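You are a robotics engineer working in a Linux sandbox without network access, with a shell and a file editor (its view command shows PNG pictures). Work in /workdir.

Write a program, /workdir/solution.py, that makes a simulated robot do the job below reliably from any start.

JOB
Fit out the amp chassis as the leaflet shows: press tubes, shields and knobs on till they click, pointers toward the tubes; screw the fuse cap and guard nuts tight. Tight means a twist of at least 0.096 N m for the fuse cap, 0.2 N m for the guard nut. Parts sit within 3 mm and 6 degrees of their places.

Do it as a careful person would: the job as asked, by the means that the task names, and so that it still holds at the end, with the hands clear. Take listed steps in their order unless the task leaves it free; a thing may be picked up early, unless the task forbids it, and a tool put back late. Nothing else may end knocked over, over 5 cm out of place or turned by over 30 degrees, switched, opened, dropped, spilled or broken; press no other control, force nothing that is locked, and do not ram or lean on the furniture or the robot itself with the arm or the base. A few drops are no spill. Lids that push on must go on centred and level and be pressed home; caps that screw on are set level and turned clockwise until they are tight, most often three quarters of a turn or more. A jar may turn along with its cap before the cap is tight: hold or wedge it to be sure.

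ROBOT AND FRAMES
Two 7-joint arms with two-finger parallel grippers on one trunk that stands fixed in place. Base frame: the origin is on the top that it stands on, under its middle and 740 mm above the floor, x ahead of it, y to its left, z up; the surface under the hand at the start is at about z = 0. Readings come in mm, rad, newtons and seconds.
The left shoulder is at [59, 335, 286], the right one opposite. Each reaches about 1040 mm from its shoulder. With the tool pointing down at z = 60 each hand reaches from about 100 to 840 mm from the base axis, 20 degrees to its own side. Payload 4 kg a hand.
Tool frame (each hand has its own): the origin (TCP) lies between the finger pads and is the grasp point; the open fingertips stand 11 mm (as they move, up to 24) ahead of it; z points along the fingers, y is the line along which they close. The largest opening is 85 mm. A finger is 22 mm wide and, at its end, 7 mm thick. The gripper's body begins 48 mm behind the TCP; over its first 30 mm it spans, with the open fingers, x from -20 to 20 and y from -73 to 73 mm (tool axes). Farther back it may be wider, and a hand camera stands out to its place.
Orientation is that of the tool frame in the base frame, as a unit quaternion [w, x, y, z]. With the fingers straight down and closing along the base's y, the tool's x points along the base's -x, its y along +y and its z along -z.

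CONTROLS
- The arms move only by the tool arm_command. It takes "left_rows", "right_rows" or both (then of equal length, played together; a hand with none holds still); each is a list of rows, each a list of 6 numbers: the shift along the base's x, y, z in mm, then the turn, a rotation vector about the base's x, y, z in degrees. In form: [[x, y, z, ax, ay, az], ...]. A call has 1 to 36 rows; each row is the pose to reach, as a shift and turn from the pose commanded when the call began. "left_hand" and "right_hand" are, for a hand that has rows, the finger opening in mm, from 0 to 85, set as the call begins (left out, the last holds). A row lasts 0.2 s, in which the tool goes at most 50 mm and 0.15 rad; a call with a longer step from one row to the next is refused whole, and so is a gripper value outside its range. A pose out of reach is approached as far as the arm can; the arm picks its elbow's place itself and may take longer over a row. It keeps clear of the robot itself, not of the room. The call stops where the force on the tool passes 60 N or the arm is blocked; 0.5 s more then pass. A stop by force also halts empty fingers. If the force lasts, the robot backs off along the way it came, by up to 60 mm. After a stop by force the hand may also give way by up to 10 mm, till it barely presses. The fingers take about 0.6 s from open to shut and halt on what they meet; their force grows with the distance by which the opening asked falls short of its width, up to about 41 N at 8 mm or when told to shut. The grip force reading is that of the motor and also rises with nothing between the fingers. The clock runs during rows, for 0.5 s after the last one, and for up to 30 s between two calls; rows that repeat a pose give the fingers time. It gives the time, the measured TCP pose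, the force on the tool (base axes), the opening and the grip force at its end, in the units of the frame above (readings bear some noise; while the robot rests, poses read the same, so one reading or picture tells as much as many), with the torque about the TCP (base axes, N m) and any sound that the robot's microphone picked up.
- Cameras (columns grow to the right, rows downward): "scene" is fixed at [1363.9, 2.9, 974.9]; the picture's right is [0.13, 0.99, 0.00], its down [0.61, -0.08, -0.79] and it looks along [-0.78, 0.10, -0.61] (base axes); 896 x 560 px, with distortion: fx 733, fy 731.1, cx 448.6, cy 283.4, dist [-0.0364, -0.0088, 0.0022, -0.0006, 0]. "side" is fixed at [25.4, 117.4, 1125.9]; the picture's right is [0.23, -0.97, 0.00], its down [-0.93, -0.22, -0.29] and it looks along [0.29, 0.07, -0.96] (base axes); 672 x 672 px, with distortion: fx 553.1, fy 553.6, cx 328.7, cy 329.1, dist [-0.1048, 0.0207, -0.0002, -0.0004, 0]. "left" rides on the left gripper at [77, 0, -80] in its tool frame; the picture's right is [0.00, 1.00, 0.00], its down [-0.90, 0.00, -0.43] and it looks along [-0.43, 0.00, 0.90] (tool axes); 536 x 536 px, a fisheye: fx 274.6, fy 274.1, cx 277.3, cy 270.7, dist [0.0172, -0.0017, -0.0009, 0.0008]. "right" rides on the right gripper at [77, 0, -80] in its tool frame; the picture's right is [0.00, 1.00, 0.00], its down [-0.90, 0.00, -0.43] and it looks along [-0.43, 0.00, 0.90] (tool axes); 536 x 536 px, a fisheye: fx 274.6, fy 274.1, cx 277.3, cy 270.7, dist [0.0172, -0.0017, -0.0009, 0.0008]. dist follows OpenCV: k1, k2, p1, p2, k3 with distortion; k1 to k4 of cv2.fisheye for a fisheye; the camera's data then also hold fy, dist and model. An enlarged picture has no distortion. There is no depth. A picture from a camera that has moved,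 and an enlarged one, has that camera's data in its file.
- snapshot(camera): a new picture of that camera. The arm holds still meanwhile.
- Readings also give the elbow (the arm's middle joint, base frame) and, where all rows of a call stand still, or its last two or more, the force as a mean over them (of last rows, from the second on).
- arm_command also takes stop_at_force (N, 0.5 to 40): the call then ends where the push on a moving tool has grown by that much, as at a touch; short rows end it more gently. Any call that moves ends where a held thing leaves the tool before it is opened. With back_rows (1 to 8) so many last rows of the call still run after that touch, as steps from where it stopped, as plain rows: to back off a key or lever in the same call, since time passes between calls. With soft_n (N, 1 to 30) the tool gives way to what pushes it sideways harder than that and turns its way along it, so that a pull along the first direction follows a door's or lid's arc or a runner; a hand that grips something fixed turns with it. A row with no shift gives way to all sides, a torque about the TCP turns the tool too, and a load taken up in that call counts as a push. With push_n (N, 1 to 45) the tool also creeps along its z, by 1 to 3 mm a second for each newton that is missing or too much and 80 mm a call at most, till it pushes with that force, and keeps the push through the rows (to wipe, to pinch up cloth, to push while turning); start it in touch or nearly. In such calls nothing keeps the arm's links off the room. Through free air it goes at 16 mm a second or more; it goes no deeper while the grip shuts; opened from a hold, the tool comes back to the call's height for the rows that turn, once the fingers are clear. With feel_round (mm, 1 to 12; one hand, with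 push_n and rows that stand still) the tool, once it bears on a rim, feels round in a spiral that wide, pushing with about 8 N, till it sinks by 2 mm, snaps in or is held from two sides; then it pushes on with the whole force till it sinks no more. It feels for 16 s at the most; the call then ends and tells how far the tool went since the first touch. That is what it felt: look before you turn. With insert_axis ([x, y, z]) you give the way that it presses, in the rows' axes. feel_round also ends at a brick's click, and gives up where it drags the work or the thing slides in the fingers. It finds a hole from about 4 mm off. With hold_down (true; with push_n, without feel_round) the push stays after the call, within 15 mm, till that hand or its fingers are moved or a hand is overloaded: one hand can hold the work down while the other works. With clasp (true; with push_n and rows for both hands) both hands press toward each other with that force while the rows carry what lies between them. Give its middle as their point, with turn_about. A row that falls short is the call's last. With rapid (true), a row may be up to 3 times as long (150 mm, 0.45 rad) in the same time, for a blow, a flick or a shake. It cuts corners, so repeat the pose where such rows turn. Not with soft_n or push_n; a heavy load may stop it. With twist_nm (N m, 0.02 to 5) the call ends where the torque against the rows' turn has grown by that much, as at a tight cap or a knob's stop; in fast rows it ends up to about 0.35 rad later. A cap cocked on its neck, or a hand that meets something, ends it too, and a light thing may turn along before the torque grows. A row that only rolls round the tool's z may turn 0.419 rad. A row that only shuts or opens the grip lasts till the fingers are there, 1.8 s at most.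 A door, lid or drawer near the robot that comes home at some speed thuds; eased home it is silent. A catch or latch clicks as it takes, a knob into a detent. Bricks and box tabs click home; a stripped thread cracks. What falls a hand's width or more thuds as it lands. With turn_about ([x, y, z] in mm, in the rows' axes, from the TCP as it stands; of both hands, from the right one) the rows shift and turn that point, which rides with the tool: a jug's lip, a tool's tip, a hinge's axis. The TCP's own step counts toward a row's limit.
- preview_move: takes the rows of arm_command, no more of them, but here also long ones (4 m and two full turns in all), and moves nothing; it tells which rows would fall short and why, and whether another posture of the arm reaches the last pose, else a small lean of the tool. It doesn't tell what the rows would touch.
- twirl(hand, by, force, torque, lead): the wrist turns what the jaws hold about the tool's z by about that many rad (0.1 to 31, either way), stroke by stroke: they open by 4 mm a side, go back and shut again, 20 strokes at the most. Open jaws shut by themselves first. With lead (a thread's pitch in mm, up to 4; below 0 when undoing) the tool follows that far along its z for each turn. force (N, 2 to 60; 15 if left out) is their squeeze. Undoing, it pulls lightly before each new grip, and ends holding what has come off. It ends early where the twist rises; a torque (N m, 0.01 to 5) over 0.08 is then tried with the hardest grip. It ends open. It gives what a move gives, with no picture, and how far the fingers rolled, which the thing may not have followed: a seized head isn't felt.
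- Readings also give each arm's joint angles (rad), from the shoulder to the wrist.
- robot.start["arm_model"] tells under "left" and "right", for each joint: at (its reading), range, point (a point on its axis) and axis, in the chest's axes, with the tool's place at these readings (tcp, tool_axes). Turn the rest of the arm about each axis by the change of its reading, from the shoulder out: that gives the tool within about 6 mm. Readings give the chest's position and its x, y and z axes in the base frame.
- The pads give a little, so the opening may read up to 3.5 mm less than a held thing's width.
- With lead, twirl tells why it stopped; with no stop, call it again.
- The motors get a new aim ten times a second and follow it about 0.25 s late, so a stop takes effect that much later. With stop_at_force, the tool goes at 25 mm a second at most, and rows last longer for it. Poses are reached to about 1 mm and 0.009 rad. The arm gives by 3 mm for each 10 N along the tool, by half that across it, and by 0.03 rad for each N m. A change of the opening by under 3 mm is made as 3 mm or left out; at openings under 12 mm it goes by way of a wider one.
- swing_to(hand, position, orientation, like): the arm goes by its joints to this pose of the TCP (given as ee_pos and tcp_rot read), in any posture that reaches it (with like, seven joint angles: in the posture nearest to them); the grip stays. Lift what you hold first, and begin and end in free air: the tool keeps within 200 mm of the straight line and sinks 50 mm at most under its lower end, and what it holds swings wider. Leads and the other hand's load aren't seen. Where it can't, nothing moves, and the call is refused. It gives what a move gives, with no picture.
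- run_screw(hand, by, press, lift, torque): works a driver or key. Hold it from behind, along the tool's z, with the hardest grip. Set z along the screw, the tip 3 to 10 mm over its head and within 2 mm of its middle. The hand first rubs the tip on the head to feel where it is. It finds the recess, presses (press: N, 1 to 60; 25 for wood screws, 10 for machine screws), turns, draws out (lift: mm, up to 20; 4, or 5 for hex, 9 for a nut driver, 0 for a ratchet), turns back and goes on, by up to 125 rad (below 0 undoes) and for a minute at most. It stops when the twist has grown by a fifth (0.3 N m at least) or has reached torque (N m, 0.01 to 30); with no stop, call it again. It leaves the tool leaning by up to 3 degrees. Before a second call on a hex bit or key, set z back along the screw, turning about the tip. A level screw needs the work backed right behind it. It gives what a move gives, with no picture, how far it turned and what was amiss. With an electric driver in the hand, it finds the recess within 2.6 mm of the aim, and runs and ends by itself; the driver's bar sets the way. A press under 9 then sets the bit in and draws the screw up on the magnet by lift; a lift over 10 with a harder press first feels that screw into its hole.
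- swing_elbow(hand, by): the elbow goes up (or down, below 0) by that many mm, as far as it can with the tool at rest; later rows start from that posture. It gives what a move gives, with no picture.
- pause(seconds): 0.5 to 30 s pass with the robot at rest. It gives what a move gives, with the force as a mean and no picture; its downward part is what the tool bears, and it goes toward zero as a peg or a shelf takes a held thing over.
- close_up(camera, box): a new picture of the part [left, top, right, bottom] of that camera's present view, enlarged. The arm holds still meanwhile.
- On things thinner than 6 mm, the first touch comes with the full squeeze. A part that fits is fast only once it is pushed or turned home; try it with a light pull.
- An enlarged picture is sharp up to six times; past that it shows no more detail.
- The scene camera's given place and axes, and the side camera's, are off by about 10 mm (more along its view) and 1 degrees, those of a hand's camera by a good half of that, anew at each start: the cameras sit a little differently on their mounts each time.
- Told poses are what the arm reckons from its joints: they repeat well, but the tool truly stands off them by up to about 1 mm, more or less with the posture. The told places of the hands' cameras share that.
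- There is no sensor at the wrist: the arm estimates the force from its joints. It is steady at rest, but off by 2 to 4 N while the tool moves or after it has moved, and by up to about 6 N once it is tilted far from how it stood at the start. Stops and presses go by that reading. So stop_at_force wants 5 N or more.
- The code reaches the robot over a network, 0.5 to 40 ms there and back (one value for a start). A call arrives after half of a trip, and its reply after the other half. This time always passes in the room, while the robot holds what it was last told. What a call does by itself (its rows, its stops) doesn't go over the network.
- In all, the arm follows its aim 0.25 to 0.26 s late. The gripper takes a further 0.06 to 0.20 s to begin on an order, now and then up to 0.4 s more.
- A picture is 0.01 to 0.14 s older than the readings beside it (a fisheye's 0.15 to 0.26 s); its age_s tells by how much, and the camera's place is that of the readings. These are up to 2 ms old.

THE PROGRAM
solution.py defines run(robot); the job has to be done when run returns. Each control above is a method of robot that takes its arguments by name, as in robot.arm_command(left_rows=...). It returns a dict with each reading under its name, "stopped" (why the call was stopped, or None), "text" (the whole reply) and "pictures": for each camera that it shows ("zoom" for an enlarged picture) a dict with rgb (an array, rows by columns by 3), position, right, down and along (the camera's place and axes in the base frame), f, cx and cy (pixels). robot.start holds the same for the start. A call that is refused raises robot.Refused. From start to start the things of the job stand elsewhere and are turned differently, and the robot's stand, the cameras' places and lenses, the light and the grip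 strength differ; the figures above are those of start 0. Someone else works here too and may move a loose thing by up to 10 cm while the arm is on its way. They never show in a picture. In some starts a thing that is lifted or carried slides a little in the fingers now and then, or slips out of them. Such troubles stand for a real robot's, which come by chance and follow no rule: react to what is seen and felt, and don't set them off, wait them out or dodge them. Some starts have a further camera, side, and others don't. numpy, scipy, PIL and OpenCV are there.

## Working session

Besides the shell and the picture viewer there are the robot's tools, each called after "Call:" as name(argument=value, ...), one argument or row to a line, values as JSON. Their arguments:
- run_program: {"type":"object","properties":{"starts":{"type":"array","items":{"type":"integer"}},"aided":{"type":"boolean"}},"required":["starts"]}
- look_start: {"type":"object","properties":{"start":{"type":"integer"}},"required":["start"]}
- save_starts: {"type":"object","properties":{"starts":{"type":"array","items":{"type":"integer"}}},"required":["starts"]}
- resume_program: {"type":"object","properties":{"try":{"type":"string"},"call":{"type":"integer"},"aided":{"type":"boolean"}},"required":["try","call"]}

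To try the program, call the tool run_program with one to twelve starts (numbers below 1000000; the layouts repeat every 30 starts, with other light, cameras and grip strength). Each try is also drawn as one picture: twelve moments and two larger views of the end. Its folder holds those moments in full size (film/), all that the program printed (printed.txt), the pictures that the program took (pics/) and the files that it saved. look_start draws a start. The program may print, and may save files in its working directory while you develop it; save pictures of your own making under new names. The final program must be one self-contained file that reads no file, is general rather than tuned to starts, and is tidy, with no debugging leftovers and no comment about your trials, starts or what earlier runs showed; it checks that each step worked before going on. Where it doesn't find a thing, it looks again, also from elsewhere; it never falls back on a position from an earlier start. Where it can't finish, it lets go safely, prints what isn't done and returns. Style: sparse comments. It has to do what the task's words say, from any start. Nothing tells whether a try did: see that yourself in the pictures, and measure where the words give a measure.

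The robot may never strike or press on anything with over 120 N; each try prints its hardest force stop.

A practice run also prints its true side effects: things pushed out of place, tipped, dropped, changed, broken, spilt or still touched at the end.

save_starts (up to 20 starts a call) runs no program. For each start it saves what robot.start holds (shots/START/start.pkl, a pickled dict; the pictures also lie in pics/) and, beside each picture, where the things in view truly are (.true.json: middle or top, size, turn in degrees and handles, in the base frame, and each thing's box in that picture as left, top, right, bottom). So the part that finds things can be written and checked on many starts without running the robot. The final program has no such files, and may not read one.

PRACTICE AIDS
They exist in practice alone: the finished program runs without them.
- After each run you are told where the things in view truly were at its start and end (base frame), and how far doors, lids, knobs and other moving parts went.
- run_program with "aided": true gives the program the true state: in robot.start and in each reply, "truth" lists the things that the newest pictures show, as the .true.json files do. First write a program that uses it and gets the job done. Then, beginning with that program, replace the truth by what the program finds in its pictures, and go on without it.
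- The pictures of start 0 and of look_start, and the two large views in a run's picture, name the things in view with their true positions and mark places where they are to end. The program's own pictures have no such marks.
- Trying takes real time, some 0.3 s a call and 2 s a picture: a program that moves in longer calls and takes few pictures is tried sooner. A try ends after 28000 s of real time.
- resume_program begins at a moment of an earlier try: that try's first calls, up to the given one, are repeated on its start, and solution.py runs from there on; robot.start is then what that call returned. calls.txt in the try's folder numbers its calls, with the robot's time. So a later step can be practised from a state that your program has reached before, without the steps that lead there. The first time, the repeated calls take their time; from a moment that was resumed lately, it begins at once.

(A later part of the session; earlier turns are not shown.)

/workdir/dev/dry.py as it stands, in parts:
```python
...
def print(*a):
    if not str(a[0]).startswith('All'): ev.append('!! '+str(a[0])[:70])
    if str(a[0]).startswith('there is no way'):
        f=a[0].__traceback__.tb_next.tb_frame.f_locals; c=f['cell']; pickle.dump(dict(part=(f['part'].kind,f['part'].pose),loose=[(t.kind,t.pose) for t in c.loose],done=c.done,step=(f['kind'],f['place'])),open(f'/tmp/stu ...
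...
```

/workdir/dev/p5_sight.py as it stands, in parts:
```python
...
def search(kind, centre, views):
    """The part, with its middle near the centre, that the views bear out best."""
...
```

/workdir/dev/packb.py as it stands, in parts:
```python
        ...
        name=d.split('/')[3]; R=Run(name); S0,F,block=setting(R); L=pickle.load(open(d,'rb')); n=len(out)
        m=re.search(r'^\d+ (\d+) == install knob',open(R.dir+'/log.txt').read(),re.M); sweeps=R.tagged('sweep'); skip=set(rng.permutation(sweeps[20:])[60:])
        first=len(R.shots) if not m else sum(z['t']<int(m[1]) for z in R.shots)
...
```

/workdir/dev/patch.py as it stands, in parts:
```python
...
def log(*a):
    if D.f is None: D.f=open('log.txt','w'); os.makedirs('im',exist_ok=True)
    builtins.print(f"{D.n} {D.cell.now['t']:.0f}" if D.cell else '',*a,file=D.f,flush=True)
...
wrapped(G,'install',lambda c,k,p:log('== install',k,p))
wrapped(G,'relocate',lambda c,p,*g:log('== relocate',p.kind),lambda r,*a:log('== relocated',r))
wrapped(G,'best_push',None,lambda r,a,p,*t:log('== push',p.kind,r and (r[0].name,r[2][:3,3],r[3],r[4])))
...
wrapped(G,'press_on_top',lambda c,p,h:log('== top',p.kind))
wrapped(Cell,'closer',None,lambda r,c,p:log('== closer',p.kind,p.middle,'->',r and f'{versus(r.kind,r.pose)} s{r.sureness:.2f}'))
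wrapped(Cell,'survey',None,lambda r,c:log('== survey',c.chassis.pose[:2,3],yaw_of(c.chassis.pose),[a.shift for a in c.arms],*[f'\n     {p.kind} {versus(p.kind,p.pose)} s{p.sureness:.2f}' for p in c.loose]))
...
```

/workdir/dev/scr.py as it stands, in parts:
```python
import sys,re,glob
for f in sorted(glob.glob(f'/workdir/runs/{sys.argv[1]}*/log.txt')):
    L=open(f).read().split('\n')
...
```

Call:
run_program(
  starts=[48,57,300,301,302,303,304,305,306,307],
  aided=true,
)

```text
start 48: the program ran to its end; ended at 4900 s after 1836 calls; force stops 0; side effects: none; picture: runs/023_start48/film.png
truly, at the start (base frame, mm): amp chassis middle [275.0, 70.0, 66.0], turned -90.0 degrees; tube guard middle [315.0, -332.0, 66.0], turned 0.0 degrees; fuse middle [345.0, -205.0, 24.0], turned -90.0 degrees; rectifier tube middle [417.0, 340.0, 17.0], turned -25.0 degrees; power tube middle [346.0, 411.0, 57.0], turned -167.0 degrees; power tube middle [345.0, 473.0, 57.0], turned -114.0 degrees; guard nut middle [378.0, -199.0, 15.0], turned 24.0 degrees; guard nut middle [410.0, -262.0, 15.0], turned -90.0 degrees; preamp tube middle [348.0, 525.0, 10.0], turned -91.0 degrees; preamp tube middle [245.0, 533.0, 10.0], turned 88.0 degrees; preamp tube middle [223.0, 292.0, 10.0], turned -94.0 degrees; tube shield middle [231.0, 444.0, 24.0], turned -6.0 degrees; tube shield middle [164.0, 431.0, 23.0], turned 163.0 degrees; tube shield middle [176.0, 374.0, 24.0], turned -16.0 degrees; fuse cap middle [345.0, -262.0, 20.0], turned -90.0 degrees; pointer knob middle [258.0, -156.0, 13.0], turned -167.0 degrees
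truly, at the end (base frame, mm): amp chassis middle [275.0, 70.0, 66.0], turned -90.0 degrees; tube guard middle [333.0, 132.0, 112.0], turned 90.0 degrees; fuse middle [427.0, 23.0, 3.0], turned -73.0 degrees; rectifier tube middle [417.0, 340.0, 17.0], turned -25.0 degrees; power tube middle [346.0, 411.0, 57.0], turned -167.0 degrees; power tube middle [345.0, 473.0, 57.0], turned -114.0 degrees; guard nut middle [333.0, 10.0, 63.0], turned -141.0 degrees; guard nut middle [333.0, 254.0, 63.0], turned -123.0 degrees; preamp tube middle [348.0, 525.0, 10.0], turned -91.0 degrees; preamp tube middle [245.0, 533.0, 10.0], turned 88.0 degrees; preamp tube middle [223.0, 292.0, 10.0], turned -94.0 degrees; tube shield middle [231.0, 444.0, 24.0], turned -6.0 degrees; tube shield middle [164.0, 431.0, 23.0], turned 163.0 degrees; tube shield middle [176.0, 374.0, 24.0], turned -16.0 degrees; fuse cap middle [203.0, -90.0, 80.0], turned -171.0 degrees; pointer knob middle [199.0, 55.0, 69.0], turned -90.0 degrees
Not done: power tube, power tube, rectifier, preamp tube, preamp tube, preamp tube, shield, shield, shield, fuse, knob 4900.3

start 57: the program ran to its end; ended at 4811 s after 1950 calls; force stops 1, the hardest at 60 N; side effects: none; picture: runs/023_start57/film.png
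truly, at the start (base frame, mm): amp chassis middle [332.0, -93.0, 66.0], turned 88.0 degrees; tube guard middle [375.0, -495.0, 66.0], turned 1.0 degrees; fuse middle [403.0, -368.0, 24.0], turned -89.0 degrees; rectifier tube middle [472.0, 231.0, 20.0], turned 94.0 degrees; power tube middle [437.0, 381.0, 26.0], turned -129.0 degrees; power tube middle [482.0, 294.0, 16.0], turned -15.0 degrees; guard nut middle [468.0, -367.0, 15.0], turned -89.0 degrees; guard nut middle [395.0, -441.0, 15.0], turned -98.0 degrees; preamp tube middle [396.0, 383.0, 10.0], turned 88.0 degrees; preamp tube middle [433.0, 144.0, 10.0], turned -51.0 degrees; preamp tube middle [347.0, 135.0, 10.0], turned -64.0 degrees; tube shield middle [159.0, 307.0, 16.0], turned 39.0 degrees; tube shield middle [192.0, 250.0, 20.0], turned -124.0 degrees; tube shield middle [272.0, 182.0, 24.0], turned 169.0 degrees; fuse cap middle [545.0, -424.0, 12.0], turned -95.0 degrees; pointer knob middle [172.0, -327.0, 11.0], turned -138.0 degrees
truly, at the end (base frame, mm): amp chassis middle [332.0, -94.0, 66.0], turned 88.0 degrees; tube guard middle [273.0, -153.0, 112.0], turned 88.0 degrees; fuse middle [468.0, -113.0, 3.0], turned -148.0 degrees; rectifier tube middle [472.0, 231.0, 20.0], turned 94.0 degrees; power tube middle [437.0, 381.0, 26.0], turned -129.0 degrees; power tube middle [482.0, 294.0, 16.0], turned -15.0 degrees; guard nut middle [270.0, -276.0, 63.0], turned 16.0 degrees; guard nut middle [276.0, -32.0, 63.0], turned 117.0 degrees; preamp tube middle [396.0, 383.0, 10.0], turned 88.0 degrees; preamp tube middle [433.0, 144.0, 10.0], turned -51.0 degrees; preamp tube middle [347.0, 135.0, 10.0], turned -64.0 degrees; tube shield middle [159.0, 307.0, 16.0], turned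 39.0 degrees; tube shield middle [192.0, 250.0, 20.0], turned -124.0 degrees; tube shield middle [272.0, 182.0, 24.0], turned 169.0 degrees; fuse cap middle [409.0, 65.0, 80.0], turned -10.0 degrees; pointer knob middle [410.0, -16.0, 69.0], turned 91.0 degrees
Not done: power tube, power tube, rectifier, preamp tube, preamp tube, preamp tube, shield, shield, shield, fuse, knob, knob 4810.8

start 300: the program ran to its end; ended at 4424 s after 1760 calls; force stops 0; side effects: none; picture: runs/023_start300/film.png
truly, at the start (base frame, mm): amp chassis middle [325.0, 70.0, 66.0], turned -90.0 degrees; tube guard middle [334.0, -336.0, 66.0], turned 179.0 degrees; fuse middle [395.0, -205.0, 24.0], turned -90.0 degrees; rectifier tube middle [392.0, 415.0, 62.0], turned -90.0 degrees; power tube middle [353.0, 530.0, 16.0], turned 84.0 degrees; power tube middle [561.0, 459.0, 16.0], turned -36.0 degrees; guard nut middle [494.0, -211.0, 15.0], turned 113.0 degrees; guard nut middle [471.0, -281.0, 15.0], turned -170.0 degrees; preamp tube middle [470.0, 346.0, 10.0], turned -24.0 degrees; preamp tube middle [452.0, 450.0, 15.0], turned -72.0 degrees; preamp tube middle [353.0, 291.0, 10.0], turned -88.0 degrees; tube shield middle [110.0, 495.0, 16.0], turned 150.0 degrees; tube shield middle [255.0, 415.0, 39.0], turned -90.0 degrees; tube shield middle [167.0, 367.0, 16.0], turned 79.0 degrees; fuse cap middle [381.0, -233.0, 20.0], turned -90.0 degrees; pointer knob middle [232.0, -202.0, 19.0], turned -73.0 degrees
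truly, at the end (base frame, mm): amp chassis middle [322.0, 76.0, 66.0], turned -91.0 degrees; tube guard middle [381.0, 137.0, 112.0], turned -90.0 degrees; fuse middle [370.0, -140.0, 3.0], turned 90.0 degrees; rectifier tube middle [392.0, 415.0, 62.0], turned -90.0 degrees; power tube middle [353.0, 530.0, 16.0], turned 84.0 degrees; power tube middle [561.0, 459.0, 16.0], turned -36.0 degrees; guard nut middle [379.0, 15.0, 63.0], turned -79.0 degrees; guard nut middle [383.0, 259.0, 63.0], turned -150.0 degrees; preamp tube middle [470.0, 346.0, 10.0], turned -24.0 degrees; preamp tube middle [452.0, 450.0, 15.0], turned -72.0 degrees; preamp tube middle [353.0, 297.0, 10.0], turned -89.0 degrees; tube shield middle [110.0, 495.0, 16.0], turned 150.0 degrees; tube shield middle [255.0, 415.0, 39.0], turned -90.0 degrees; tube shield middle [167.0, 367.0, 16.0], turned 79.0 degrees; fuse cap middle [248.0, -83.0, 80.0], turned -156.0 degrees; pointer knob middle [245.0, -3.0, 69.0], turned -90.0 degrees
Not done: power tube, power tube, rectifier, preamp tube, preamp tube, preamp tube, shield, shield, shield, fuse 4423.8

start 301: the program ran to its end; ended at 4731 s after 1970 calls; force stops 2, the hardest at 60 N; side effects: none; picture: runs/023_start301/film.png
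truly, at the start (base frame, mm): amp chassis middle [325.0, -80.0, 66.0], turned -90.0 degrees; tube guard middle [365.0, -482.0, 66.0], turned 0.0 degrees; fuse middle [395.0, -355.0, 24.0], turned -90.0 degrees; rectifier tube middle [392.0, 265.0, 62.0], turned -90.0 degrees; power tube middle [538.0, 304.0, 16.0], turned -33.0 degrees; power tube middle [392.0, 200.0, 57.0], turned -90.0 degrees; guard nut middle [496.0, -363.0, 15.0], turned -104.0 degrees; guard nut middle [515.0, -409.0, 12.0], turned -56.0 degrees; preamp tube middle [325.0, 330.0, 47.0], turned -90.0 degrees; preamp tube middle [421.0, 382.0, 10.0], turned 82.0 degrees; preamp tube middle [269.0, 146.0, 10.0], turned -104.0 degrees; tube shield middle [271.0, 336.0, 24.0], turned -19.0 degrees; tube shield middle [165.0, 271.0, 16.0], turned -19.0 degrees; tube shield middle [180.0, 205.0, 16.0], turned -87.0 degrees; fuse cap middle [444.0, -303.0, 12.0], turned -179.0 degrees; pointer knob middle [239.0, -345.0, 19.0], turned 66.0 degrees
truly, at the end (base frame, mm): amp chassis middle [325.0, -80.0, 66.0], turned -90.0 degrees; tube guard middle [384.0, -17.0, 112.0], turned 90.0 degrees; fuse middle [319.0, -286.0, 57.0], turned -91.0 degrees; rectifier tube middle [392.0, 265.0, 62.0], turned -90.0 degrees; power tube middle [538.0, 304.0, 16.0], turned -33.0 degrees; power tube middle [392.0, 200.0, 57.0], turned -90.0 degrees; guard nut middle [383.0, 104.0, 63.0], turned 106.0 degrees; guard nut middle [473.0, -419.0, 21.0], turned 179.0 degrees; preamp tube middle [325.0, 330.0, 47.0], turned -90.0 degrees; preamp tube middle [421.0, 382.0, 10.0], turned 82.0 degrees; preamp tube middle [269.0, 146.0, 10.0], turned -104.0 degrees; tube shield middle [271.0, 336.0, 24.0], turned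 -19.0 degrees; tube shield middle [165.0, 271.0, 16.0], turned -19.0 degrees; tube shield middle [180.0, 205.0, 16.0], turned -87.0 degrees; fuse cap middle [253.0, -240.0, 80.0], turned 118.0 degrees; pointer knob middle [249.0, -30.0, 69.0], turned -90.0 degrees
Not done: power tube, power tube, rectifier, guard nut, preamp tube, preamp tube, preamp tube, shield, shield, shield, fuse 4730.9

start 302: the program ran to its end; ended at 3563 s after 1401 calls; force stops 0; side effects: none; picture: runs/023_start302/film.png
truly, at the start (base frame, mm): amp chassis middle [275.0, 70.0, 66.0], turned -90.0 degrees; tube guard middle [315.0, -332.0, 66.0], turned 0.0 degrees; fuse middle [345.0, -205.0, 24.0], turned -90.0 degrees; rectifier tube middle [418.0, 345.0, 17.0], turned -5.0 degrees; power tube middle [268.0, 565.0, 26.0], turned 0.0 degrees; power tube middle [342.0, 350.0, 57.0], turned -90.0 degrees; guard nut middle [455.0, -241.0, 15.0], turned -171.0 degrees; guard nut middle [354.0, -268.0, 15.0], turned 132.0 degrees; preamp tube middle [442.0, 504.0, 10.0], turned -134.0 degrees; preamp tube middle [343.0, 528.0, 10.0], turned 84.0 degrees; preamp tube middle [408.0, 411.0, 10.0], turned -24.0 degrees; tube shield middle [21.0, 520.0, 16.0], turned 162.0 degrees; tube shield middle [37.0, 451.0, 16.0], turned 158.0 degrees; tube shield middle [183.0, 301.0, 16.0], turned -91.0 degrees; fuse cap middle [345.0, -153.0, 12.0], turned -175.0 degrees; pointer knob middle [124.0, -164.0, 11.0], turned 24.0 degrees
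truly, at the end (base frame, mm): amp chassis middle [275.0, 70.0, 66.0], turned -90.0 degrees; tube guard middle [333.0, 132.0, 112.0], turned 90.0 degrees; fuse middle [311.0, -153.0, 3.0], turned -96.0 degrees; rectifier tube middle [418.0, 345.0, 17.0], turned -5.0 degrees; power tube middle [268.0, 565.0, 26.0], turned 0.0 degrees; power tube middle [342.0, 350.0, 57.0], turned -90.0 degrees; guard nut middle [333.0, 254.0, 63.0], turned -79.0 degrees; guard nut middle [333.0, 10.0, 63.0], turned -176.0 degrees; preamp tube middle [442.0, 504.0, 10.0], turned -134.0 degrees; preamp tube middle [343.0, 528.0, 10.0], turned 84.0 degrees; preamp tube middle [408.0, 411.0, 10.0], turned -24.0 degrees; tube shield middle [21.0, 520.0, 16.0], turned 162.0 degrees; tube shield middle [37.0, 451.0, 16.0], turned 158.0 degrees; tube shield middle [183.0, 301.0, 16.0], turned -91.0 degrees; fuse cap middle [203.0, -90.0, 80.0], turned -112.0 degrees; pointer knob middle [199.0, 55.0, 69.0], turned -89.0 degrees
Not done: power tube, power tube, rectifier, preamp tube, preamp tube, preamp tube, shield, shield, shield, fuse 3562.9

start 303: the program ran to its end; ended at 4058 s after 1611 calls; force stops 0; side effects: none; picture: runs/023_start303/film.png
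truly, at the start (base frame, mm): amp chassis middle [321.0, -36.0, 66.0], turned -88.0 degrees; tube guard middle [365.0, -432.0, 66.0], turned 0.0 degrees; fuse middle [395.0, -305.0, 24.0], turned -90.0 degrees; rectifier tube middle [465.0, 332.0, 20.0], turned -21.0 degrees; power tube middle [464.0, 390.0, 19.0], turned -29.0 degrees; power tube middle [392.0, 250.0, 57.0], turned -90.0 degrees; guard nut middle [463.0, -262.0, 7.0], turned -87.0 degrees; guard nut middle [519.0, -270.0, 8.0], turned -116.0 degrees; preamp tube middle [521.0, 221.0, 10.0], turned -40.0 degrees; preamp tube middle [342.0, 196.0, 10.0], turned -104.0 degrees; preamp tube middle [388.0, 431.0, 10.0], turned 89.0 degrees; tube shield middle [238.0, 401.0, 24.0], turned 11.0 degrees; tube shield middle [255.0, 315.0, 39.0], turned -90.0 degrees; tube shield middle [239.0, 251.0, 24.0], turned -58.0 degrees; fuse cap middle [386.0, -336.0, 20.0], turned -161.0 degrees; pointer knob middle [207.0, -308.0, 11.0], turned -175.0 degrees
truly, at the end (base frame, mm): 
Not done: power tube, power tube, rectifier, guard nut, preamp tube, preamp tube, preamp tube, shield, shield, shield 4058.1

start 304: the program ran to its end; ended at 4638 s after 1909 calls; force stops 0; side effects: none; picture: runs/023_start304/film.png
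truly, at the start (base frame, mm): amp chassis middle [325.0, -180.0, 66.0], turned -90.0 degrees; tube guard middle [365.0, -582.0, 66.0], turned 0.0 degrees; fuse middle [395.0, -455.0, 24.0], turned -90.0 degrees; rectifier tube middle [392.0, 165.0, 62.0], turned -90.0 degrees; power tube middle [392.0, 230.0, 57.0], turned -90.0 degrees; power tube middle [524.0, 99.0, 16.0], turned -168.0 degrees; guard nut middle [525.0, -451.0, 7.0], turned 139.0 degrees; guard nut middle [460.0, -512.0, 15.0], turned -90.0 degrees; preamp tube middle [385.0, 283.0, 10.0], turned 91.0 degrees; preamp tube middle [486.0, 267.0, 10.0], turned -160.0 degrees; preamp tube middle [461.0, 165.0, 10.0], turned -17.0 degrees; tube shield middle [42.0, 227.0, 16.0], turned -86.0 degrees; tube shield middle [109.0, 132.0, 16.0], turned 131.0 degrees; tube shield middle [220.0, 97.0, 24.0], turned 7.0 degrees; fuse cap middle [445.0, -435.0, 20.0], turned 67.0 degrees; pointer knob middle [232.0, -429.0, 19.0], turned 57.0 degrees
truly, at the end (base frame, mm): 
Not done: power tube, power tube, rectifier, guard nut, preamp tube, preamp tube, preamp tube, shield, shield, shield, knob 4638.2

start 305: the program ran to its end; ended at 3577 s after 1391 calls; force stops 0; side effects: none; picture: runs/023_start305/film.png
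truly, at the start (base frame, mm): amp chassis middle [329.0, 13.0, 66.0], turned -91.0 degrees; tube guard middle [374.0, -390.0, 66.0], turned 0.0 degrees; fuse middle [405.0, -263.0, 24.0], turned -90.0 degrees; rectifier tube middle [398.0, 362.0, 62.0], turned -91.0 degrees; power tube middle [432.0, 473.0, 24.0], turned -153.0 degrees; power tube middle [397.0, 297.0, 57.0], turned -91.0 degrees; guard nut middle [502.0, -322.0, 15.0], turned 159.0 degrees; guard nut middle [450.0, -338.0, 15.0], turned -67.0 degrees; preamp tube middle [285.0, 260.0, 17.0], turned -153.0 degrees; preamp tube middle [518.0, 293.0, 10.0], turned -35.0 degrees; preamp tube middle [330.0, 299.0, 47.0], turned -91.0 degrees; tube shield middle [288.0, 441.0, 24.0], turned 171.0 degrees; tube shield middle [241.0, 372.0, 24.0], turned -52.0 degrees; tube shield middle [230.0, 267.0, 24.0], turned 154.0 degrees; fuse cap middle [423.0, -292.0, 20.0], turned 175.0 degrees; pointer knob middle [244.0, -304.0, 19.0], turned -72.0 degrees
truly, at the end (base frame, mm): amp chassis middle [329.0, 13.0, 66.0], turned -91.0 degrees; tube guard middle [388.0, 74.0, 112.0], turned 89.0 degrees; rectifier tube middle [398.0, 362.0, 62.0], turned -91.0 degrees; power tube middle [432.0, 473.0, 24.0], turned -153.0 degrees; power tube middle [397.0, 297.0, 57.0], turned -91.0 degrees; guard nut middle [386.0, -48.0, 63.0], turned -64.0 degrees; guard nut middle [391.0, 196.0, 63.0], turned -28.0 degrees; preamp tube middle [285.0, 260.0, 17.0], turned -153.0 degrees; preamp tube middle [518.0, 293.0, 10.0], turned -35.0 degrees; preamp tube middle [330.0, 299.0, 47.0], turned -91.0 degrees; tube shield middle [288.0, 441.0, 24.0], turned 171.0 degrees; tube shield middle [241.0, 372.0, 24.0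], turned -52.0 degrees; tube shield middle [230.0, 267.0, 24.0], turned 154.0 degrees; fuse cap middle [254.0, -146.0, 80.0], turned -135.0 degrees; pointer knob middle [119.0, -172.0, 11.0], turned 67.0 degrees; pointer knob middle [253.0, -1.0, 69.0], turned -92.0 degrees
Not done: power tube, power tube, rectifier, preamp tube, preamp tube, preamp tube, shield, shield, shield, knob 3577.4

start 306: the program ran to its end; ended at 1077 s after 473 calls; force stops 0; side effects: amp nut0 is still touched; picture: runs/023_start306/film.png
truly, at the start (base frame, mm): amp chassis middle [325.0, -80.0, 66.0], turned -90.0 degrees; tube guard middle [365.0, -482.0, 66.0], turned 0.0 degrees; fuse middle [395.0, -355.0, 24.0], turned -90.0 degrees; rectifier tube middle [460.0, 191.0, 17.0], turned -16.0 degrees; power tube middle [461.0, 251.0, 20.0], turned -48.0 degrees; power tube middle [478.0, 310.0, 16.0], turned 90.0 degrees; guard nut middle [491.0, -330.0, 15.0], turned -59.0 degrees; guard nut middle [505.0, -426.0, 15.0], turned 13.0 degrees; preamp tube middle [333.0, 378.0, 10.0], turned 86.0 degrees; preamp tube middle [323.0, 143.0, 10.0], turned -83.0 degrees; preamp tube middle [494.0, 370.0, 10.0], turned -76.0 degrees; tube shield middle [227.0, 348.0, 24.0], turned -96.0 degrees; tube shield middle [75.0, 205.0, 16.0], turned -159.0 degrees; tube shield middle [190.0, 206.0, 16.0], turned 62.0 degrees; fuse cap middle [398.0, -391.0, 20.0], turned -3.0 degrees; pointer knob middle [180.0, -356.0, 11.0], turned 96.0 degrees
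truly, at the end (base frame, mm): amp chassis middle [325.0, -80.0, 66.0], turned -90.0 degrees; tube guard middle [384.0, -19.0, 112.0], turned 90.0 degrees; fuse middle [395.0, -355.0, 24.0], turned -90.0 degrees; rectifier tube middle [460.0, 191.0, 17.0], turned -16.0 degrees; power tube middle [461.0, 251.0, 20.0], turned -48.0 degrees; power tube middle [478.0, 310.0, 16.0], turned 90.0 degrees; guard nut middle [376.0, -152.0, 665.0], turned -144.0 degrees; guard nut middle [383.0, 104.0, 63.0], turned -166.0 degrees; preamp tube middle [333.0, 378.0, 10.0], turned 86.0 degrees; preamp tube middle [323.0, 143.0, 10.0], turned -83.0 degrees; preamp tube middle [494.0, 370.0, 10.0], turned -76.0 degrees; tube shield middle [227.0, 348.0, 24.0], turned -96.0 degrees; tube shield middle [75.0, 205.0, 16.0], turned -159.0 degrees; tube shield middle [190.0, 206.0, 16.0], turned 62.0 degrees; fuse cap middle [398.0, -391.0, 20.0], turned -3.0 degrees; pointer knob middle [180.0, -356.0, 11.0], turned 96.0 degrees
Not done: power tube, power tube, rectifier, guard nut, preamp tube, preamp tube, preamp tube, shield, shield, shield, fuse, fuse cap, knob, knob, knob 1076.5

start 307: the program ran to its end; ended at 4924 s after 1937 calls; force stops 0; side effects: none; picture: runs/023_start307/film.png
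truly, at the start (base frame, mm): amp chassis middle [331.0, 27.0, 66.0], turned -89.0 degrees; tube guard middle [365.0, -382.0, 66.0], turned 0.0 degrees; fuse middle [395.0, -255.0, 24.0], turned -90.0 degrees; rectifier tube middle [399.0, 356.0, 62.0], turned -92.0 degrees; power tube middle [535.0, 430.0, 16.0], turned -172.0 degrees; power tube middle [397.0, 291.0, 57.0], turned -92.0 degrees; guard nut middle [454.0, -288.0, 15.0], turned 165.0 degrees; guard nut middle [520.0, -292.0, 8.0], turned 39.0 degrees; preamp tube middle [334.0, 423.0, 47.0], turned -92.0 degrees; preamp tube middle [374.0, 484.0, 10.0], turned 90.0 degrees; preamp tube middle [330.0, 293.0, 47.0], turned -92.0 degrees; tube shield middle [209.0, 467.0, 16.0], turned 113.0 degrees; tube shield middle [262.0, 360.0, 39.0], turned -92.0 degrees; tube shield middle [229.0, 309.0, 24.0], turned -38.0 degrees; fuse cap middle [481.0, -232.0, 20.0], turned 83.0 degrees; pointer knob middle [262.0, -312.0, 19.0], turned 174.0 degrees
truly, at the end (base frame, mm): amp chassis middle [331.0, 27.0, 66.0], turned -89.0 degrees; tube guard middle [388.0, 90.0, 112.0], turned 91.0 degrees; fuse middle [366.0, -194.0, 3.0], turned 58.0 degrees; rectifier tube middle [399.0, 356.0, 62.0], turned -92.0 degrees; power tube middle [535.0, 430.0, 16.0], turned -172.0 degrees; power tube middle [397.0, 291.0, 57.0], turned -92.0 degrees; guard nut middle [387.0, 211.0, 63.0], turned -149.0 degrees; guard nut middle [390.0, -33.0, 63.0], turned -27.0 degrees; preamp tube middle [334.0, 423.0, 47.0], turned -92.0 degrees; preamp tube middle [374.0, 484.0, 10.0], turned 90.0 degrees; preamp tube middle [330.0, 293.0, 47.0], turned -92.0 degrees; tube shield middle [209.0, 467.0, 16.0], turned 113.0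 degrees; tube shield middle [262.0, 360.0, 39.0], turned -92.0 degrees; tube shield middle [229.0, 309.0, 24.0], turned -38.0 degrees; fuse cap middle [261.0, -134.0, 80.0], turned 80.0 degrees; pointer knob middle [255.0, 76.0, 69.0], turned -89.0 degrees
Not done: power tube, power tube, rectifier, preamp tube, preamp tube, preamp tube, shield, shield, shield, fuse, knob 4923.9
```

```bash
cd /workdir; cat > dev/ev2.py <<'E'
# compact event list: ev2.py RUN kind
import sys,re,glob
for f in sorted(glob.glob(f'/workdir/runs/{sys.argv[1]}*/log.txt')):
    out=[]; on=False; last=None
    for l in open(f):
        l=re.sub(r' +',' ',l.strip()).replace('[ ','[').replace(' ]',']'); n=l.split()[0] if l else ''
        if '== install' in l: on=re.search(r'install (.*) \(',l)[1]==sys.argv[2]
        if not on: continue
        if '== closer' in l:
            m=re.search(r'-> (.*)',l)[1]; m=re.sub(r'\.\d(?=[ \]])','',m); s=f'@{m}'
            s=s if s[:14]!=(last or '')[:14] else '@'; last=f'@{m}'
        elif '== pick' in l: s=f'{n}:pick '+' '.join(l.split()[4:7]).replace('left','L').replace('right','R').replace('slant','s')+' '+l.split()[8]
        elif '== push' in l: s='nopush' if 'None' in l else f'{n}:PUSH'
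        elif 'relocated' in l: s='put' if 'True' in l else 'norel'
        elif '!!' in l: s=f'!{n} '+l.split('!!')[1].strip().replace('the ','').replace(sys.argv[2],'')[:38]
        elif 'X step' in l: s='=> '+l.split()[-1]+' t'+l.split()[1]+'\n  '
        elif 'Error' in l: s=l
        else: continue
        out.append(s)
    t='; '.join(out).replace('norel; nopush; norel','none').replace('@; none; @; nopush; ','~')
    print('##',f.split('/')[-2][4:],t[:int(sys.argv[3]) if len(sys.argv)>3 else 1500])
E
python3 dev/ev2.py 023 fuse 1100
```

```text
## start300 @[393 -205 24.] t0 err[-1 -0 -0.] dt0 s0.40; 495:pick R s0 w6 tilt0; !504 DROPPED  at [358.5 -188.1 79.1]; @[379. -183 11] t90 err[-1. 0 0] dt-0 s0.50; none; @[336 -189 18] t0 s0.50; 544:pick L s0 w11.2 tilt0; put; @[379. -184 11] t90 err[-1. -0 0] dt-0 s0.51; norel; 582:PUSH; @[375 -185 11] t90 err[-1 -0 0] dt-0 s0.56; none; @[375 -184 11] t90 err[-1 0 0] dt-0 s0.48; norel; 623:PUSH; @[373 -185 11] t90 err[-0 -0 0] dt-0 s0.55; none; @; norel; 662:PUSH; @[369 -140 3] t90 err[-0 -0 0] dt-0 s0.45; norel; 696:PUSH; @None; @; @[368 -140. 3] t90 err[-1 0. 0] dt0 s0.46; norel; 749:PUSH; @None; !882 no  is to be found; !1008 no  is to be found; => False t2586
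  
## start301 @[394 -355 24.] t0 err[-0 -0 -0.] dt0 s0.47; 769:pick R s15 w6 tilt15; !779 DROPPED  at [304.5 -287. 103.]; @None; !905 no  is to be found; @; !1028 no  is to be found; @; !1151 no  is to be found; @; !1274 no  is to be found; => False t2987
  
## start302 @[345 -203 24.] t0 err[0 1 -0.] dt0 s0.43; 441:pick R s0 w6 tilt0; !450 DROPPED  at [295.9 -191.6 79.4]; @[297 -147 3] t90 err[-0 2 0] dt0 s0.35; none; @[330 -151 12] t90 err[-0 0 0] dt-0 s0.59; norel; 488:PUSH; @[297 -148 3] t90 err[-0 1 0] dt-0 s0.44; none; @[345 -150 12] t90 err[-0 1 0] dt-0 s0.59; 535:pick L s110 w24.4 tilt20; put; @[297 -148 3] t90 err[-0 1 0] dt-0 s0.45; none; @[298 -147 -0] t81 err[0 2 -3] dt-8 s0.45; nopush; !599 there is no way to take next part; @[298 -148 3] t90 err[0 1 0] dt0 s0.42; norel; 626:PUSH; @[300 -149 1.] t77 err[-1 2 -2.] dt-12 s0.51; none; @None; @[301 -149 3] t90 err[-0 2 0] dt0 s0.49; 682:PUSH; @None; @[308 -150 3] t90 err[-1 1 0] dt-0 s0.47; none; @[307 -149 3] t90 err[-2 2 0] dt-0 s0.36; 735:PUSH; @None; @[310 -150 3] t90 err[-0 2 0] dt0 s0.43; none; @[311. -151 3] t90 err[-0. 1 0] dt-0 s0.44; nopush; !876 there is no way to take next part; => False t2202
  
## start303 @[395 -305 24.] t0 s0.47; 560:pick R s0 w6 tilt0; !570 DROPPED  at [314.1 -244.8 117.3]; @[314 -241 67] t1 s0.25; 615:pick L s0 w6 tilt2; !624 fingers missed ; @[313 -241 67] t0 s0.35; 648:pick R s0 w6 tilt0; => True t1666
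  
## start304 @[394 -458 24.] t0 s0.47; 705:pick R s15 w6 tilt15; !715 DROPPED  at [318. -387.9 92.2]; @[316 -455 11] t90 s0.55; none; @[350 -449 18] t0 s0.60; 747:pick R s0 w11.2 tilt0; put; @[316 -455 11] t90 s0.53; none; @[317 -454 11] t90 s0.56; 783:pick R s60 w6 tilt30; put; @[427 -521 11] t90 s0.58; 815:pick R s60 w6 tilt30; => True t1952
  
## start305 @[402 -263 24.] t0 err[-2 -0 -0.] dt0 s0.43; 467:pick R s0 w6 tilt0; !478 DROPPED  at [337.4 -250.9 78.4]; @[302. -265 11] t90 err[-2. -0 0] dt-0 s0.58; 503:pick R s60 w6 tilt30; => True t1355
  
## start306 
## start307 @[394 -255 24.] t0 err[-0 -0 -0.] dt0 s0.44; 499:pick R s0 w6 tilt0; !508 DROPPED  at [350.8 -203.9 54.7]; @[379 -194 3] t90 err[-0 -1 0] dt-0 s0.49; norel; 536:PUSH; @None; @[379 -194 3] t90 err[-0 -1 0] dt-0 s0.43; norel; 570:PUSH; @None; @[379 -194 3] t90 err[0 -1 0] dt0 s0.45; norel; 644:PUSH; @None; @[379 -194 3] t90 err[0 -1 0] dt-0 s0.45; none; @[379. -193 3] t90 err[0. -0 0] dt-0 s0.46; 686:PUSH; @None; @[379. -194 3] t90 err[0. -1 0] dt-0 s0.45; norel; 720:PUSH; @None; @[375 -193 3] t90 err[-0 -0 0] dt0 s0.46; norel; 794:PUSH; @None; @[375 -193 3] t90 err[-0 -0 0] dt0 s0.47; norel; 828:PUSH; @None; @[366 -195 3] t90 err[0 -1 0] dt0 s0.46; norel; 900:PUSH; @None; @[365 -194 3] t90 err[-0 -0 0] dt-0 s0.50; none; @[368. -196 9] t46 err[2. -2 6] dt-43 s0.56; 938:PUSH; => False t2302
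  
## start48 @[343 -204 24.] t0 err[-1 0 -0.] dt0 s0.44; 586:pick R s0 w6 tilt0; !596 DROPPED  at [293.6 -191.4 79.6]; @[279 -180 11] t90 err[-1 0 0] dt0 s0.59; 622:pick R s60 w6 tilt30; put; @[509 -249 3] t90 err[-0 0 0] dt-0 s0.50; 655:pick L s60 w6 tilt30; put; @[409 -229 11] t90 err[-1 0 0] dt-0 s0.58; 693:pick L s60 w6 tilt30; put; @[419 -140 3] t90 err[-1 1 0] dt0 s0.53; norel; 732:PUSH; @[418 -141 3] t90 err[-1 -0 0] dt0 s0.50; none; @[419. -140 3] t90 err[-1. 0 0] dt-0 s0.52; nopush; !781 there is no way to take next part; @[418 -140 3] t90 err[-1 0 0] dt-0 s0.52; norel; 805:PUSH; @[415 -141 3] t90 err[-1 0 0] dt-0 s0.52; 844:pick L s60 w6 tilt30; put; @[416 4 3] t90 err[-1 0 0] dt-0 s0.51; none; @; nopush; !916 there is no way to take next part; @; nopush; none; @; 962:PUSH; => False t2616
  
## start57 @[402 -369. 24.] t0 err[-0 -1. -0.] dt0 s0.45; 426:pick R s0 w6 tilt0; !436 DROPPED  at [431.5 -57.6 101.2]; !585 no  is to be found; !704 no  is to be found; !823 no  is to be found; !942 no  is to be found; => False t2312
  
```

```bash
cd /workdir; python3 dev/ev2.py 023 knob 3000 | sed -E 's/ err\[[^]]*\] dt[-0-9.]* dyaw[-0-9.]*//g'
```

```text
## start300 @[231 -204. 18] t0 s0.58; 1198:pick L s0 w11.2 tilt0; !1212 DROPPED  at [258. -72. 116.1]; @[225. -34 64] t123 s0.36; 1242:pick R s90 w32 tilt37; put; @[298 -241 18] t0 s0.56; 1280:pick R s0 w11.2 tilt0; !1288  slipped out of fingers; @[137. -194 10] t0 s0.55; 1318:pick L s0 w11.2 tilt0; => True t3458
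  ; @[255 -259. 18] t122 s0.38; 1371:pick L s110 w32 tilt14; !1383 fingers missed ; @None; @[303 -250 18] t0 s0.62; 1413:pick R s0 w11.2 tilt0; !1421  slipped out of fingers; @[281 -238 18] t0 s0.59; 1462:pick L s0 w11.2 tilt0; => True t3793
  ; @[467 -230 18] t0 s0.61; 1516:pick R s0 w11.2 tilt0; !1525 DROPPED  at [447.9 -173.8 71.]; @[430 -149 10] t177 s0.29; 1561:pick R s150 w32 tilt32; put; @[441 -214 18] t123 s0.46; 1605:pick L s110 w32 tilt15; !1616 fingers missed ; @[442 -213 18] t121 s0.48; 1643:pick R s110 w32 tilt12; put; @[449 -222 20] t92 s0.45; 1681:pick R s75 w32 tilt17; put; @[453 -228 18] t0 s0.66; 1720:pick R s0 w32 tilt0; => True t4410
  ; !1754 Not done: power tube, power tube, rect
## start301 @[238 -344 18] t0 s0.57; 1502:pick L s0 w11.2 tilt0; !1516 DROPPED  at [222.6 -266.5 92.2]; @[327 -381 18] t0 s0.60; 1546:pick R s0 w11.2 tilt0; => True t3760
  ; @[221 -402 19] t4 s0.59; 1579:pick L s15 w23 tilt12; !1593 DROPPED  at [228.7 -135.7 93.9]; @[230 -131 64] t0 s0.37; 1621:pick R s0 w11.2 tilt0; => True t3942
  ; @[149. -244 10] t0 s0.64; 1652:pick L s15 w32 tilt15; !1670 DROPPED  at [162.2 -208.6 48.9]; @[183 -255 10.] t126 s0.33; norel; 1699:PUSH; @[174 -315 11] t123 s0.39; 1733:pick L s135 w32 tilt11; !1745 fingers missed ; @[178 -317 9] t123 s0.42; norel; 1772:PUSH; @[166 -390 9] t122 s0.41; 1800:pick R s90 w32 tilt33; !1808 fingers missed ; @[170 -387 10.] t122 s0.40; 1830:PUSH; !1836  had to be moved; @[154 -416 9] t122 s0.40; norel; 1858:PUSH; @[105 -461 10.] t118 s0.39; 1895:pick R s90 w32 tilt29; put; @[358 -431 18] t0 s0.61; 1932:pick R s0 w32 tilt0; => True t4719
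  ; !1962 Not done: power tube, power tube, rect
## start302 @[284 -273 18] t0 s0.60; 978:pick L s0 w11.2 tilt0; !992 DROPPED  at [223.6 -244.7 41.9]; @[216 -247. 18] t0 s0.66; 1019:pick L s0 w11.2 tilt0; => True t2664
  ; @[123 -162 10] t0 s0.60; 1063:pick L s0 w11.2 tilt0; !1079 DROPPED  at [187. 11.3 95.2]; @[194 27. 64] t0 s0.44; 1106:pick R s0 w11.2 tilt0; => True t2869
  ; @[132 -267 10] t0 s0.54; norel; 1153:PUSH; @[132 -237 10] t0 s0.65; 1175:pick L s15 w32 tilt15; put; @[213 -227 18] t0 s0.63; 1201:pick L s0 w11.2 tilt0; !1217 DROPPED  at [170.7 -13.1 111.7]; @[56 23. 8] t84 s0.32; norel; 1253:PUSH; !1259  does not give way; @[62. 13 11] t126 s0.37; norel; 1282:PUSH; @[56 43 12] t125 s0.41; 1312:pick R s90 w32 tilt35; put; @[309 -252 18] t0 s0.65; 1361:pick R s0 w11.2 tilt0; => True t3552
  ; !1400 Not done: power tube, power tube, rect
## start303 @[262 -299 18] t0 s0.49; 895:pick L s0 w11.2 tilt0; !909 DROPPED  at [271.2 -227.2 121.3]; @[281 -219 64] t0 s0.54; norel; 937:PUSH; @[289 -217 64] t0 s0.48; 959:pick R s0 w11.2 tilt0; !967 fingers missed ; @; 988:pick L s0 w11.2 tilt0; !999 fingers missed ; @; 1025:PUSH; !1034  had to be moved; @[290 -196 64] t0 s0.40; 1062:pick R s0 w11.2 tilt0; => True t2764
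  ; @[344 -313 18] t0 s0.60; 1095:pick L s0 w11.2 tilt0; !1110 DROPPED  at [246.5 -163.7 93.]; @[257 -159 64] t0 s0.46; 1138:pick R s0 w11.2 tilt0; => True t2956
  ; @[207 -308 10] t0 s0.57; 1182:pick L s0 w11.2 tilt0; !1200 DROPPED  at [220.2 -187.1 113.]; @[93 -65 9] t121 s0.43; 1236:pick L s135 w32 tilt13; put; @[123 110 12] t123 s0.39; 1271:pick R s110 w32 tilt15; !1285 fingers missed ; @[120 108 11] t126 s0.37; 1318:pick R s135 w32 tilt8; !1329 fingers missed ; @[117 107 11] t122 s0.38; 1360:PUSH; !1370  had to be moved; @[112 122 11] t122 s0.36; 1401:pick L s135 w32 tilt11; put; @[126 122 13] t92 s0.38; 1432:pick R s180 w21.0 tilt7; put; @[107 148 12] t177 s0.31; 1477:pick L s135 w23 tilt45; put; @[115 136 12] t92 s0.38; 1517:pick R s90 w32 tilt2; put; @[138. -112 10] t0 s0.54; 1566:pick L s0 w11.2 tilt0; => True t4045
  ; !1601 Not done: power tube, power tube, rect
## start304 @[348. -499. 18] t0 s0.66; 961:pick R s0 w11.2 tilt0; put; @[231 -433 18] t0 s0.62; 983:pick R s30 w32 tilt30; put; @[151 34 10] t0 s0.61; 1007:pick L s0 w11.2 tilt0; !1018 DROPPED  at [208.5 -143.4 59.2]; @[175 -518. 10] t0 s0.60; 1049:pick R s15 w32 tilt15; put; @[468 60 10] t0 s0.60; 1084:pick L s0 w11.2 tilt0; => True t2709
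  ; @[110 -115 12] t88 s0.38; 1125:pick R s180 w21.0 tilt24; put; @[116 -152 9] t170 s0.37; 1144:pick L s135 w23 tilt40; !1152  is not where it was; @[116 -151 9] t177 s0.33; 1171:pick R s135 w23 tilt44; put; @[104 -143 9] t121 s0.45; 1207:pick L s110 w32 tilt11; put; @[154 57 12] t91 s0.40; 1249:pick R s90 w32 tilt2; put; @[157 57 10] t0 s0.52; 1285:pick R s0 w11.2 tilt0; !1300 DROPPED  at [251.8 -128. 105.9]; @[275 -130 64] t169 s0.25; 1332:pick L s135 w23 tilt38; put; @[135 -113 14] t81 s0.35; 1377:pick L s75 w23 tilt6; put; @[155 -208 10] t0 s0.57; 1419:pick L s0 w32 tilt0; => True t3585
  ; @[149 -25 10] t0 s0.58; 1463:pick R s0 w11.2 tilt0; !1478 DROPPED  at [186. -35.8 51.7]; @[129 -43 10] t124 s0.42; 1503:pick R s90 w32 tilt35; !1510  slipped out of fingers; !1658 no  is to be found; !1783 no  is to be found; @[272 -158 67] t88 s0.39; 1809:pick L s180 w21.0 tilt14; put; @[100 -168 7] t90 s0.39; 1852:pick L s180 w21.0 tilt13; put; => False t4616
  ; !1886 Not done: power tube, power tube, rect
## start305 @[351 -247. 18] t0 s0.61; 611:pick L s0 w11.2 tilt0; !625 DROPPED  at [277.8 -128.7 101.2]; @[280 -107 67] t91 s0.37; norel; 653:PUSH; @None; @[289 -124 69] t81 s0.30; 691:pick R s90 w23 tilt9; put; @[138 -95 10] t0 s0.58; 723:pick L s0 w11.2 tilt0; => True t1992
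  ; @[242 -304 18] t0 s0.62; 766:pick L s0 w11.2 tilt0; !779 DROPPED  at [277.5 -0.9 120.1]; @[250 -32 64] t127 s0.37; norel; 812:PUSH; !826  does not give way; @; norel; 856:PUSH; @None; @[152. -176 10] t124 s0.43; 907:pick L s110 w32 tilt16; put; @[173 -235 10] t0 s0.64; 957:pick L s0 w11.2 tilt0; => True t2538
  ; @[126 -165 10] t91 s0.44; 995:pick L s180 w21.0 tilt6; put; @[107 -197 8] t175 s0.36; 1023:pick R s135 w23 tilt45; put; @[124 -189 10.] t117 s0.41; 1047:pick L s135 w32 tilt17; put; @[145 16 11] t126 s0.40; 1072:pick L s135 w32 tilt8; put; @[124 111 12] t92 s0.39; 1089:pick R s90 w32 tilt3; put; @[128 111 10] t0 s0.51; 1125:pick R s0 w11.2 tilt0; !1145 DROPPED  at [131.5 75.6 60.2]; @None; @; @[208 101 10] t128 s0.26; norel; 1191:PUSH; @[206 94 12] t124 s0.29; 1231:pick R s135 w32 tilt11; put; @[129 -108 12] t90 s0.38; 1280:pick L s180 w21.0 tilt21; put; @[133 -141 10] t118 s0.42; 1323:pick L s110 w32 tilt9; put; @[133 -147 10] t89 s0.40; 1362:pick L s180 w21.0 tilt0; put; => False t3563
  ; !1384 Not done: power tube, power tube, rect
## start306 
## start307 @[261. -312 18] t0 s0.65; 1105:pick L s0 w11.2 tilt0; !1119 DROPPED  at [248.7 -153.2 102.5]; @[177 -318 10] t0 s0.62; 1146:pick L s15 w32 tilt15; put; @[339 -288 18] t0 s0.54; 1186:pick R s0 w11.2 tilt0; => True t2987
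  ; @[247. -208 11] t120 s0.33; norel; 1218:PUSH; @[209 -208 8] t124 s0.33; norel; 1240:PUSH; @[129 -178 10] t0 s0.53; 1266:pick L s0 w11.2 tilt0; !1281 DROPPED  at [182.8 -187.3 55.9]; @[175 -115 10] t121 s0.32; 1321:pick L s110 w32 tilt13; put; @[128 -113 11] t89 s0.34; 1364:pick L s180 w21.0 tilt1; put; @[182 -215 10] t128 s0.34; 1406:pick L s135 w32 tilt6; put; @[107 -134 10] t121 s0.34; 1445:pick R s135 w32 tilt13; put; @[120 -201 9] t122 s0.38; 1486:pick L s135 w32 tilt12; put; @[148. -13 11] t88 s0.36; 1525:pick R s180 w21.0 tilt1; put; @[122 -179. 9] t120 s0.40; 1566:pick L s135 w32 tilt14; put; => False t4059
  ; @[131 105 11] t91 s0.40; 1594:pick R s180 w21.0 tilt2; put; @None; @[104 175 11] t93 s0.35; 1634:pick R s180 w21.0 tilt3; put; @[135. -39 10] t118 s0.38; 1660:pick L s110 w32 tilt10; put; @[112 185 11] t124 s0.44; 1682:pick R s135 w32 tilt9; put; @[120 184 9] t91 s0.40; 1717:pick R s180 w21.0 tilt15; put; @[120 216 9] t124 s0.44; 1752:pick R s135 w32 tilt9; put; @[116 89 10] t122 s0.36; 1788:pick R s110 w32 tilt14; !1802 fingers missed ; @[113 87 10] t124 s0.40; 1827:pick L s135 w32 tilt10; put; @[126 105. 11] t90 s0.36; 1857:pick R s75 w32 tilt15; put; @[158 28. 10] t0 s0.53; 1899:pick L s0 w23 tilt0; => True t4912
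  ; !1927 Not done: power tube, power tube, rect
## start48 @[248 -233 18] t0 s0.63; 1065:pick L s0 w11.2 tilt0; !1079 DROPPED  at [237.9 -131.4 121.9]; @[227 -126 64] t0 s0.54; 1107:pick R s15 w32 tilt15; put; @[175 -229 18] t0 s0.59; 1140:pick L s0 w11.2 tilt0; => True t3159
  ; @[366 -268 18] t0 s0.60; 1188:pick R s0 w11.2 tilt0; !1198 DROPPED  at [310.9 -188.4 53.]; @[248 -157 11] t92 s0.36; norel; 1235:PUSH; @None; @[327 -153 13] t89 s0.35; norel; 1281:PUSH; @None; @[150 -151 12] t90 s0.36; 1322:pick L s180 w21.0 tilt5; put; @[396 -278 18] t122 s0.47; 1359:pick R s90 w32 tilt33; put; @[395 -264 18] t0 s0.63; 1398:pick R s0 w11.2 tilt0; => True t3828
  ; @None; @; @; @; !1464 no  is to be found; @; @; @; @; !1521 no  is to be found; @; @[363 -153 15] t83 s0.23; 1564:pick L s90 w23 tilt6; !1577 fingers missed ; @[364 -153 17.] t87 s0.28; 1605:PUSH; !1617  had to be moved; @[372. -153 16] t81 s0.31; 1643:pick R s90 w23 tilt8; !1651 fingers missed ; @[372 -153 16] t83 s0.29; 1682:pick L s90 w23 tilt7; !1698 fingers missed ; @[371 -151 15] t20 s0.25; 1727:pick R s30 w23 tilt10; !1733 fingers missed ; @[371 -152 16] t14 s0.23; 1766:PUSH; !1772  had to be moved; @[410 -136 10] t89 s0.40; norel; 1803:PUSH; => False t4884
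  ; !1822 Not done: power tube, power tube, rect
## start57 @[361 -369 18] t0 s0.61; 1116:pick R s0 w11.2 tilt0; !1126 DROPPED  at [361.3 -128.3 106.]; @[416 -125 64] t91 s0.36; 1153:pick L s180 w21.0 tilt2; put; @[470 -431 18] t170 s0.35; 1198:pick R s135 w23 tilt37; put; @[381 -412 17] t93 s0.43; 1234:pick R s180 w21.0 tilt15; put; @[379 -461 17] t125 s0.42; 1262:pick R s135 w32 tilt9; put; @[380 -429 17] t124 s0.41; 1290:pick R s110 w32 tilt15; !1298 fingers missed ; @[377 -434 18] t125 s0.41; 1320:pick R s135 w32 tilt9; put; @[193 -420 9] t123 s0.42; norel; 1358:PUSH; @[192 -481. 9] t125 s0.45; 1385:pick R s135 w32 tilt10; put; @[172 -327 10] t0 s0.63; norel; 1420:PUSH; @[202 -331. 10] t0 s0.71; 1467:pick L s0 w23 tilt0; => True t3772
  ; @[345 -425 18] t127 s0.45; 1525:pick R s135 w32 tilt7; put; @[342 -424 18.] t123 s0.34; 1542:pick R s135 w32 tilt11; put; @[443 -429 17] t123 s0.45; 1559:pick R s110 w32 tilt15; !1567 fingers missed ; @[444 -426 17] t124 s0.43; 1584:pick R s110 w32 tilt15; !1591 fingers missed ; @None; @[546 -458 11] t88 s0.44; 1625:pick R s180 w21.0 tilt11; put; @[599 -454 9] t177 s0.38; 1661:pick R s150 w32 tilt32; put; @[466 -452 18] t176 s0.35; 1697:pick R s135 w23 tilt45; put; @[142 -20 9] t120 s0.40; 1738:pick L s110 w32 tilt11; !1752 fingers missed ; @[365 -427 17] t124 s0.39; 1778:PUSH; !1785  had to be moved; @[353 -423 17] t125 s0.41; 1805:pick R s135 w32 tilt9; !1813 fingers missed ; @[356. -427 17] t126 s0.45; 1835:pick R s135 w32 tilt8; !1845  slipped out of fingers; @[303 -164 69.] t80 s0.26; norel; 1876:PUSH; !1887  does not give way; @[299 -201 70] t79 s0.24; 1922:PUSH; !1933  had to be moved; => False t4797
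  ; !1936 Not done: power tube, power tube, rect
```

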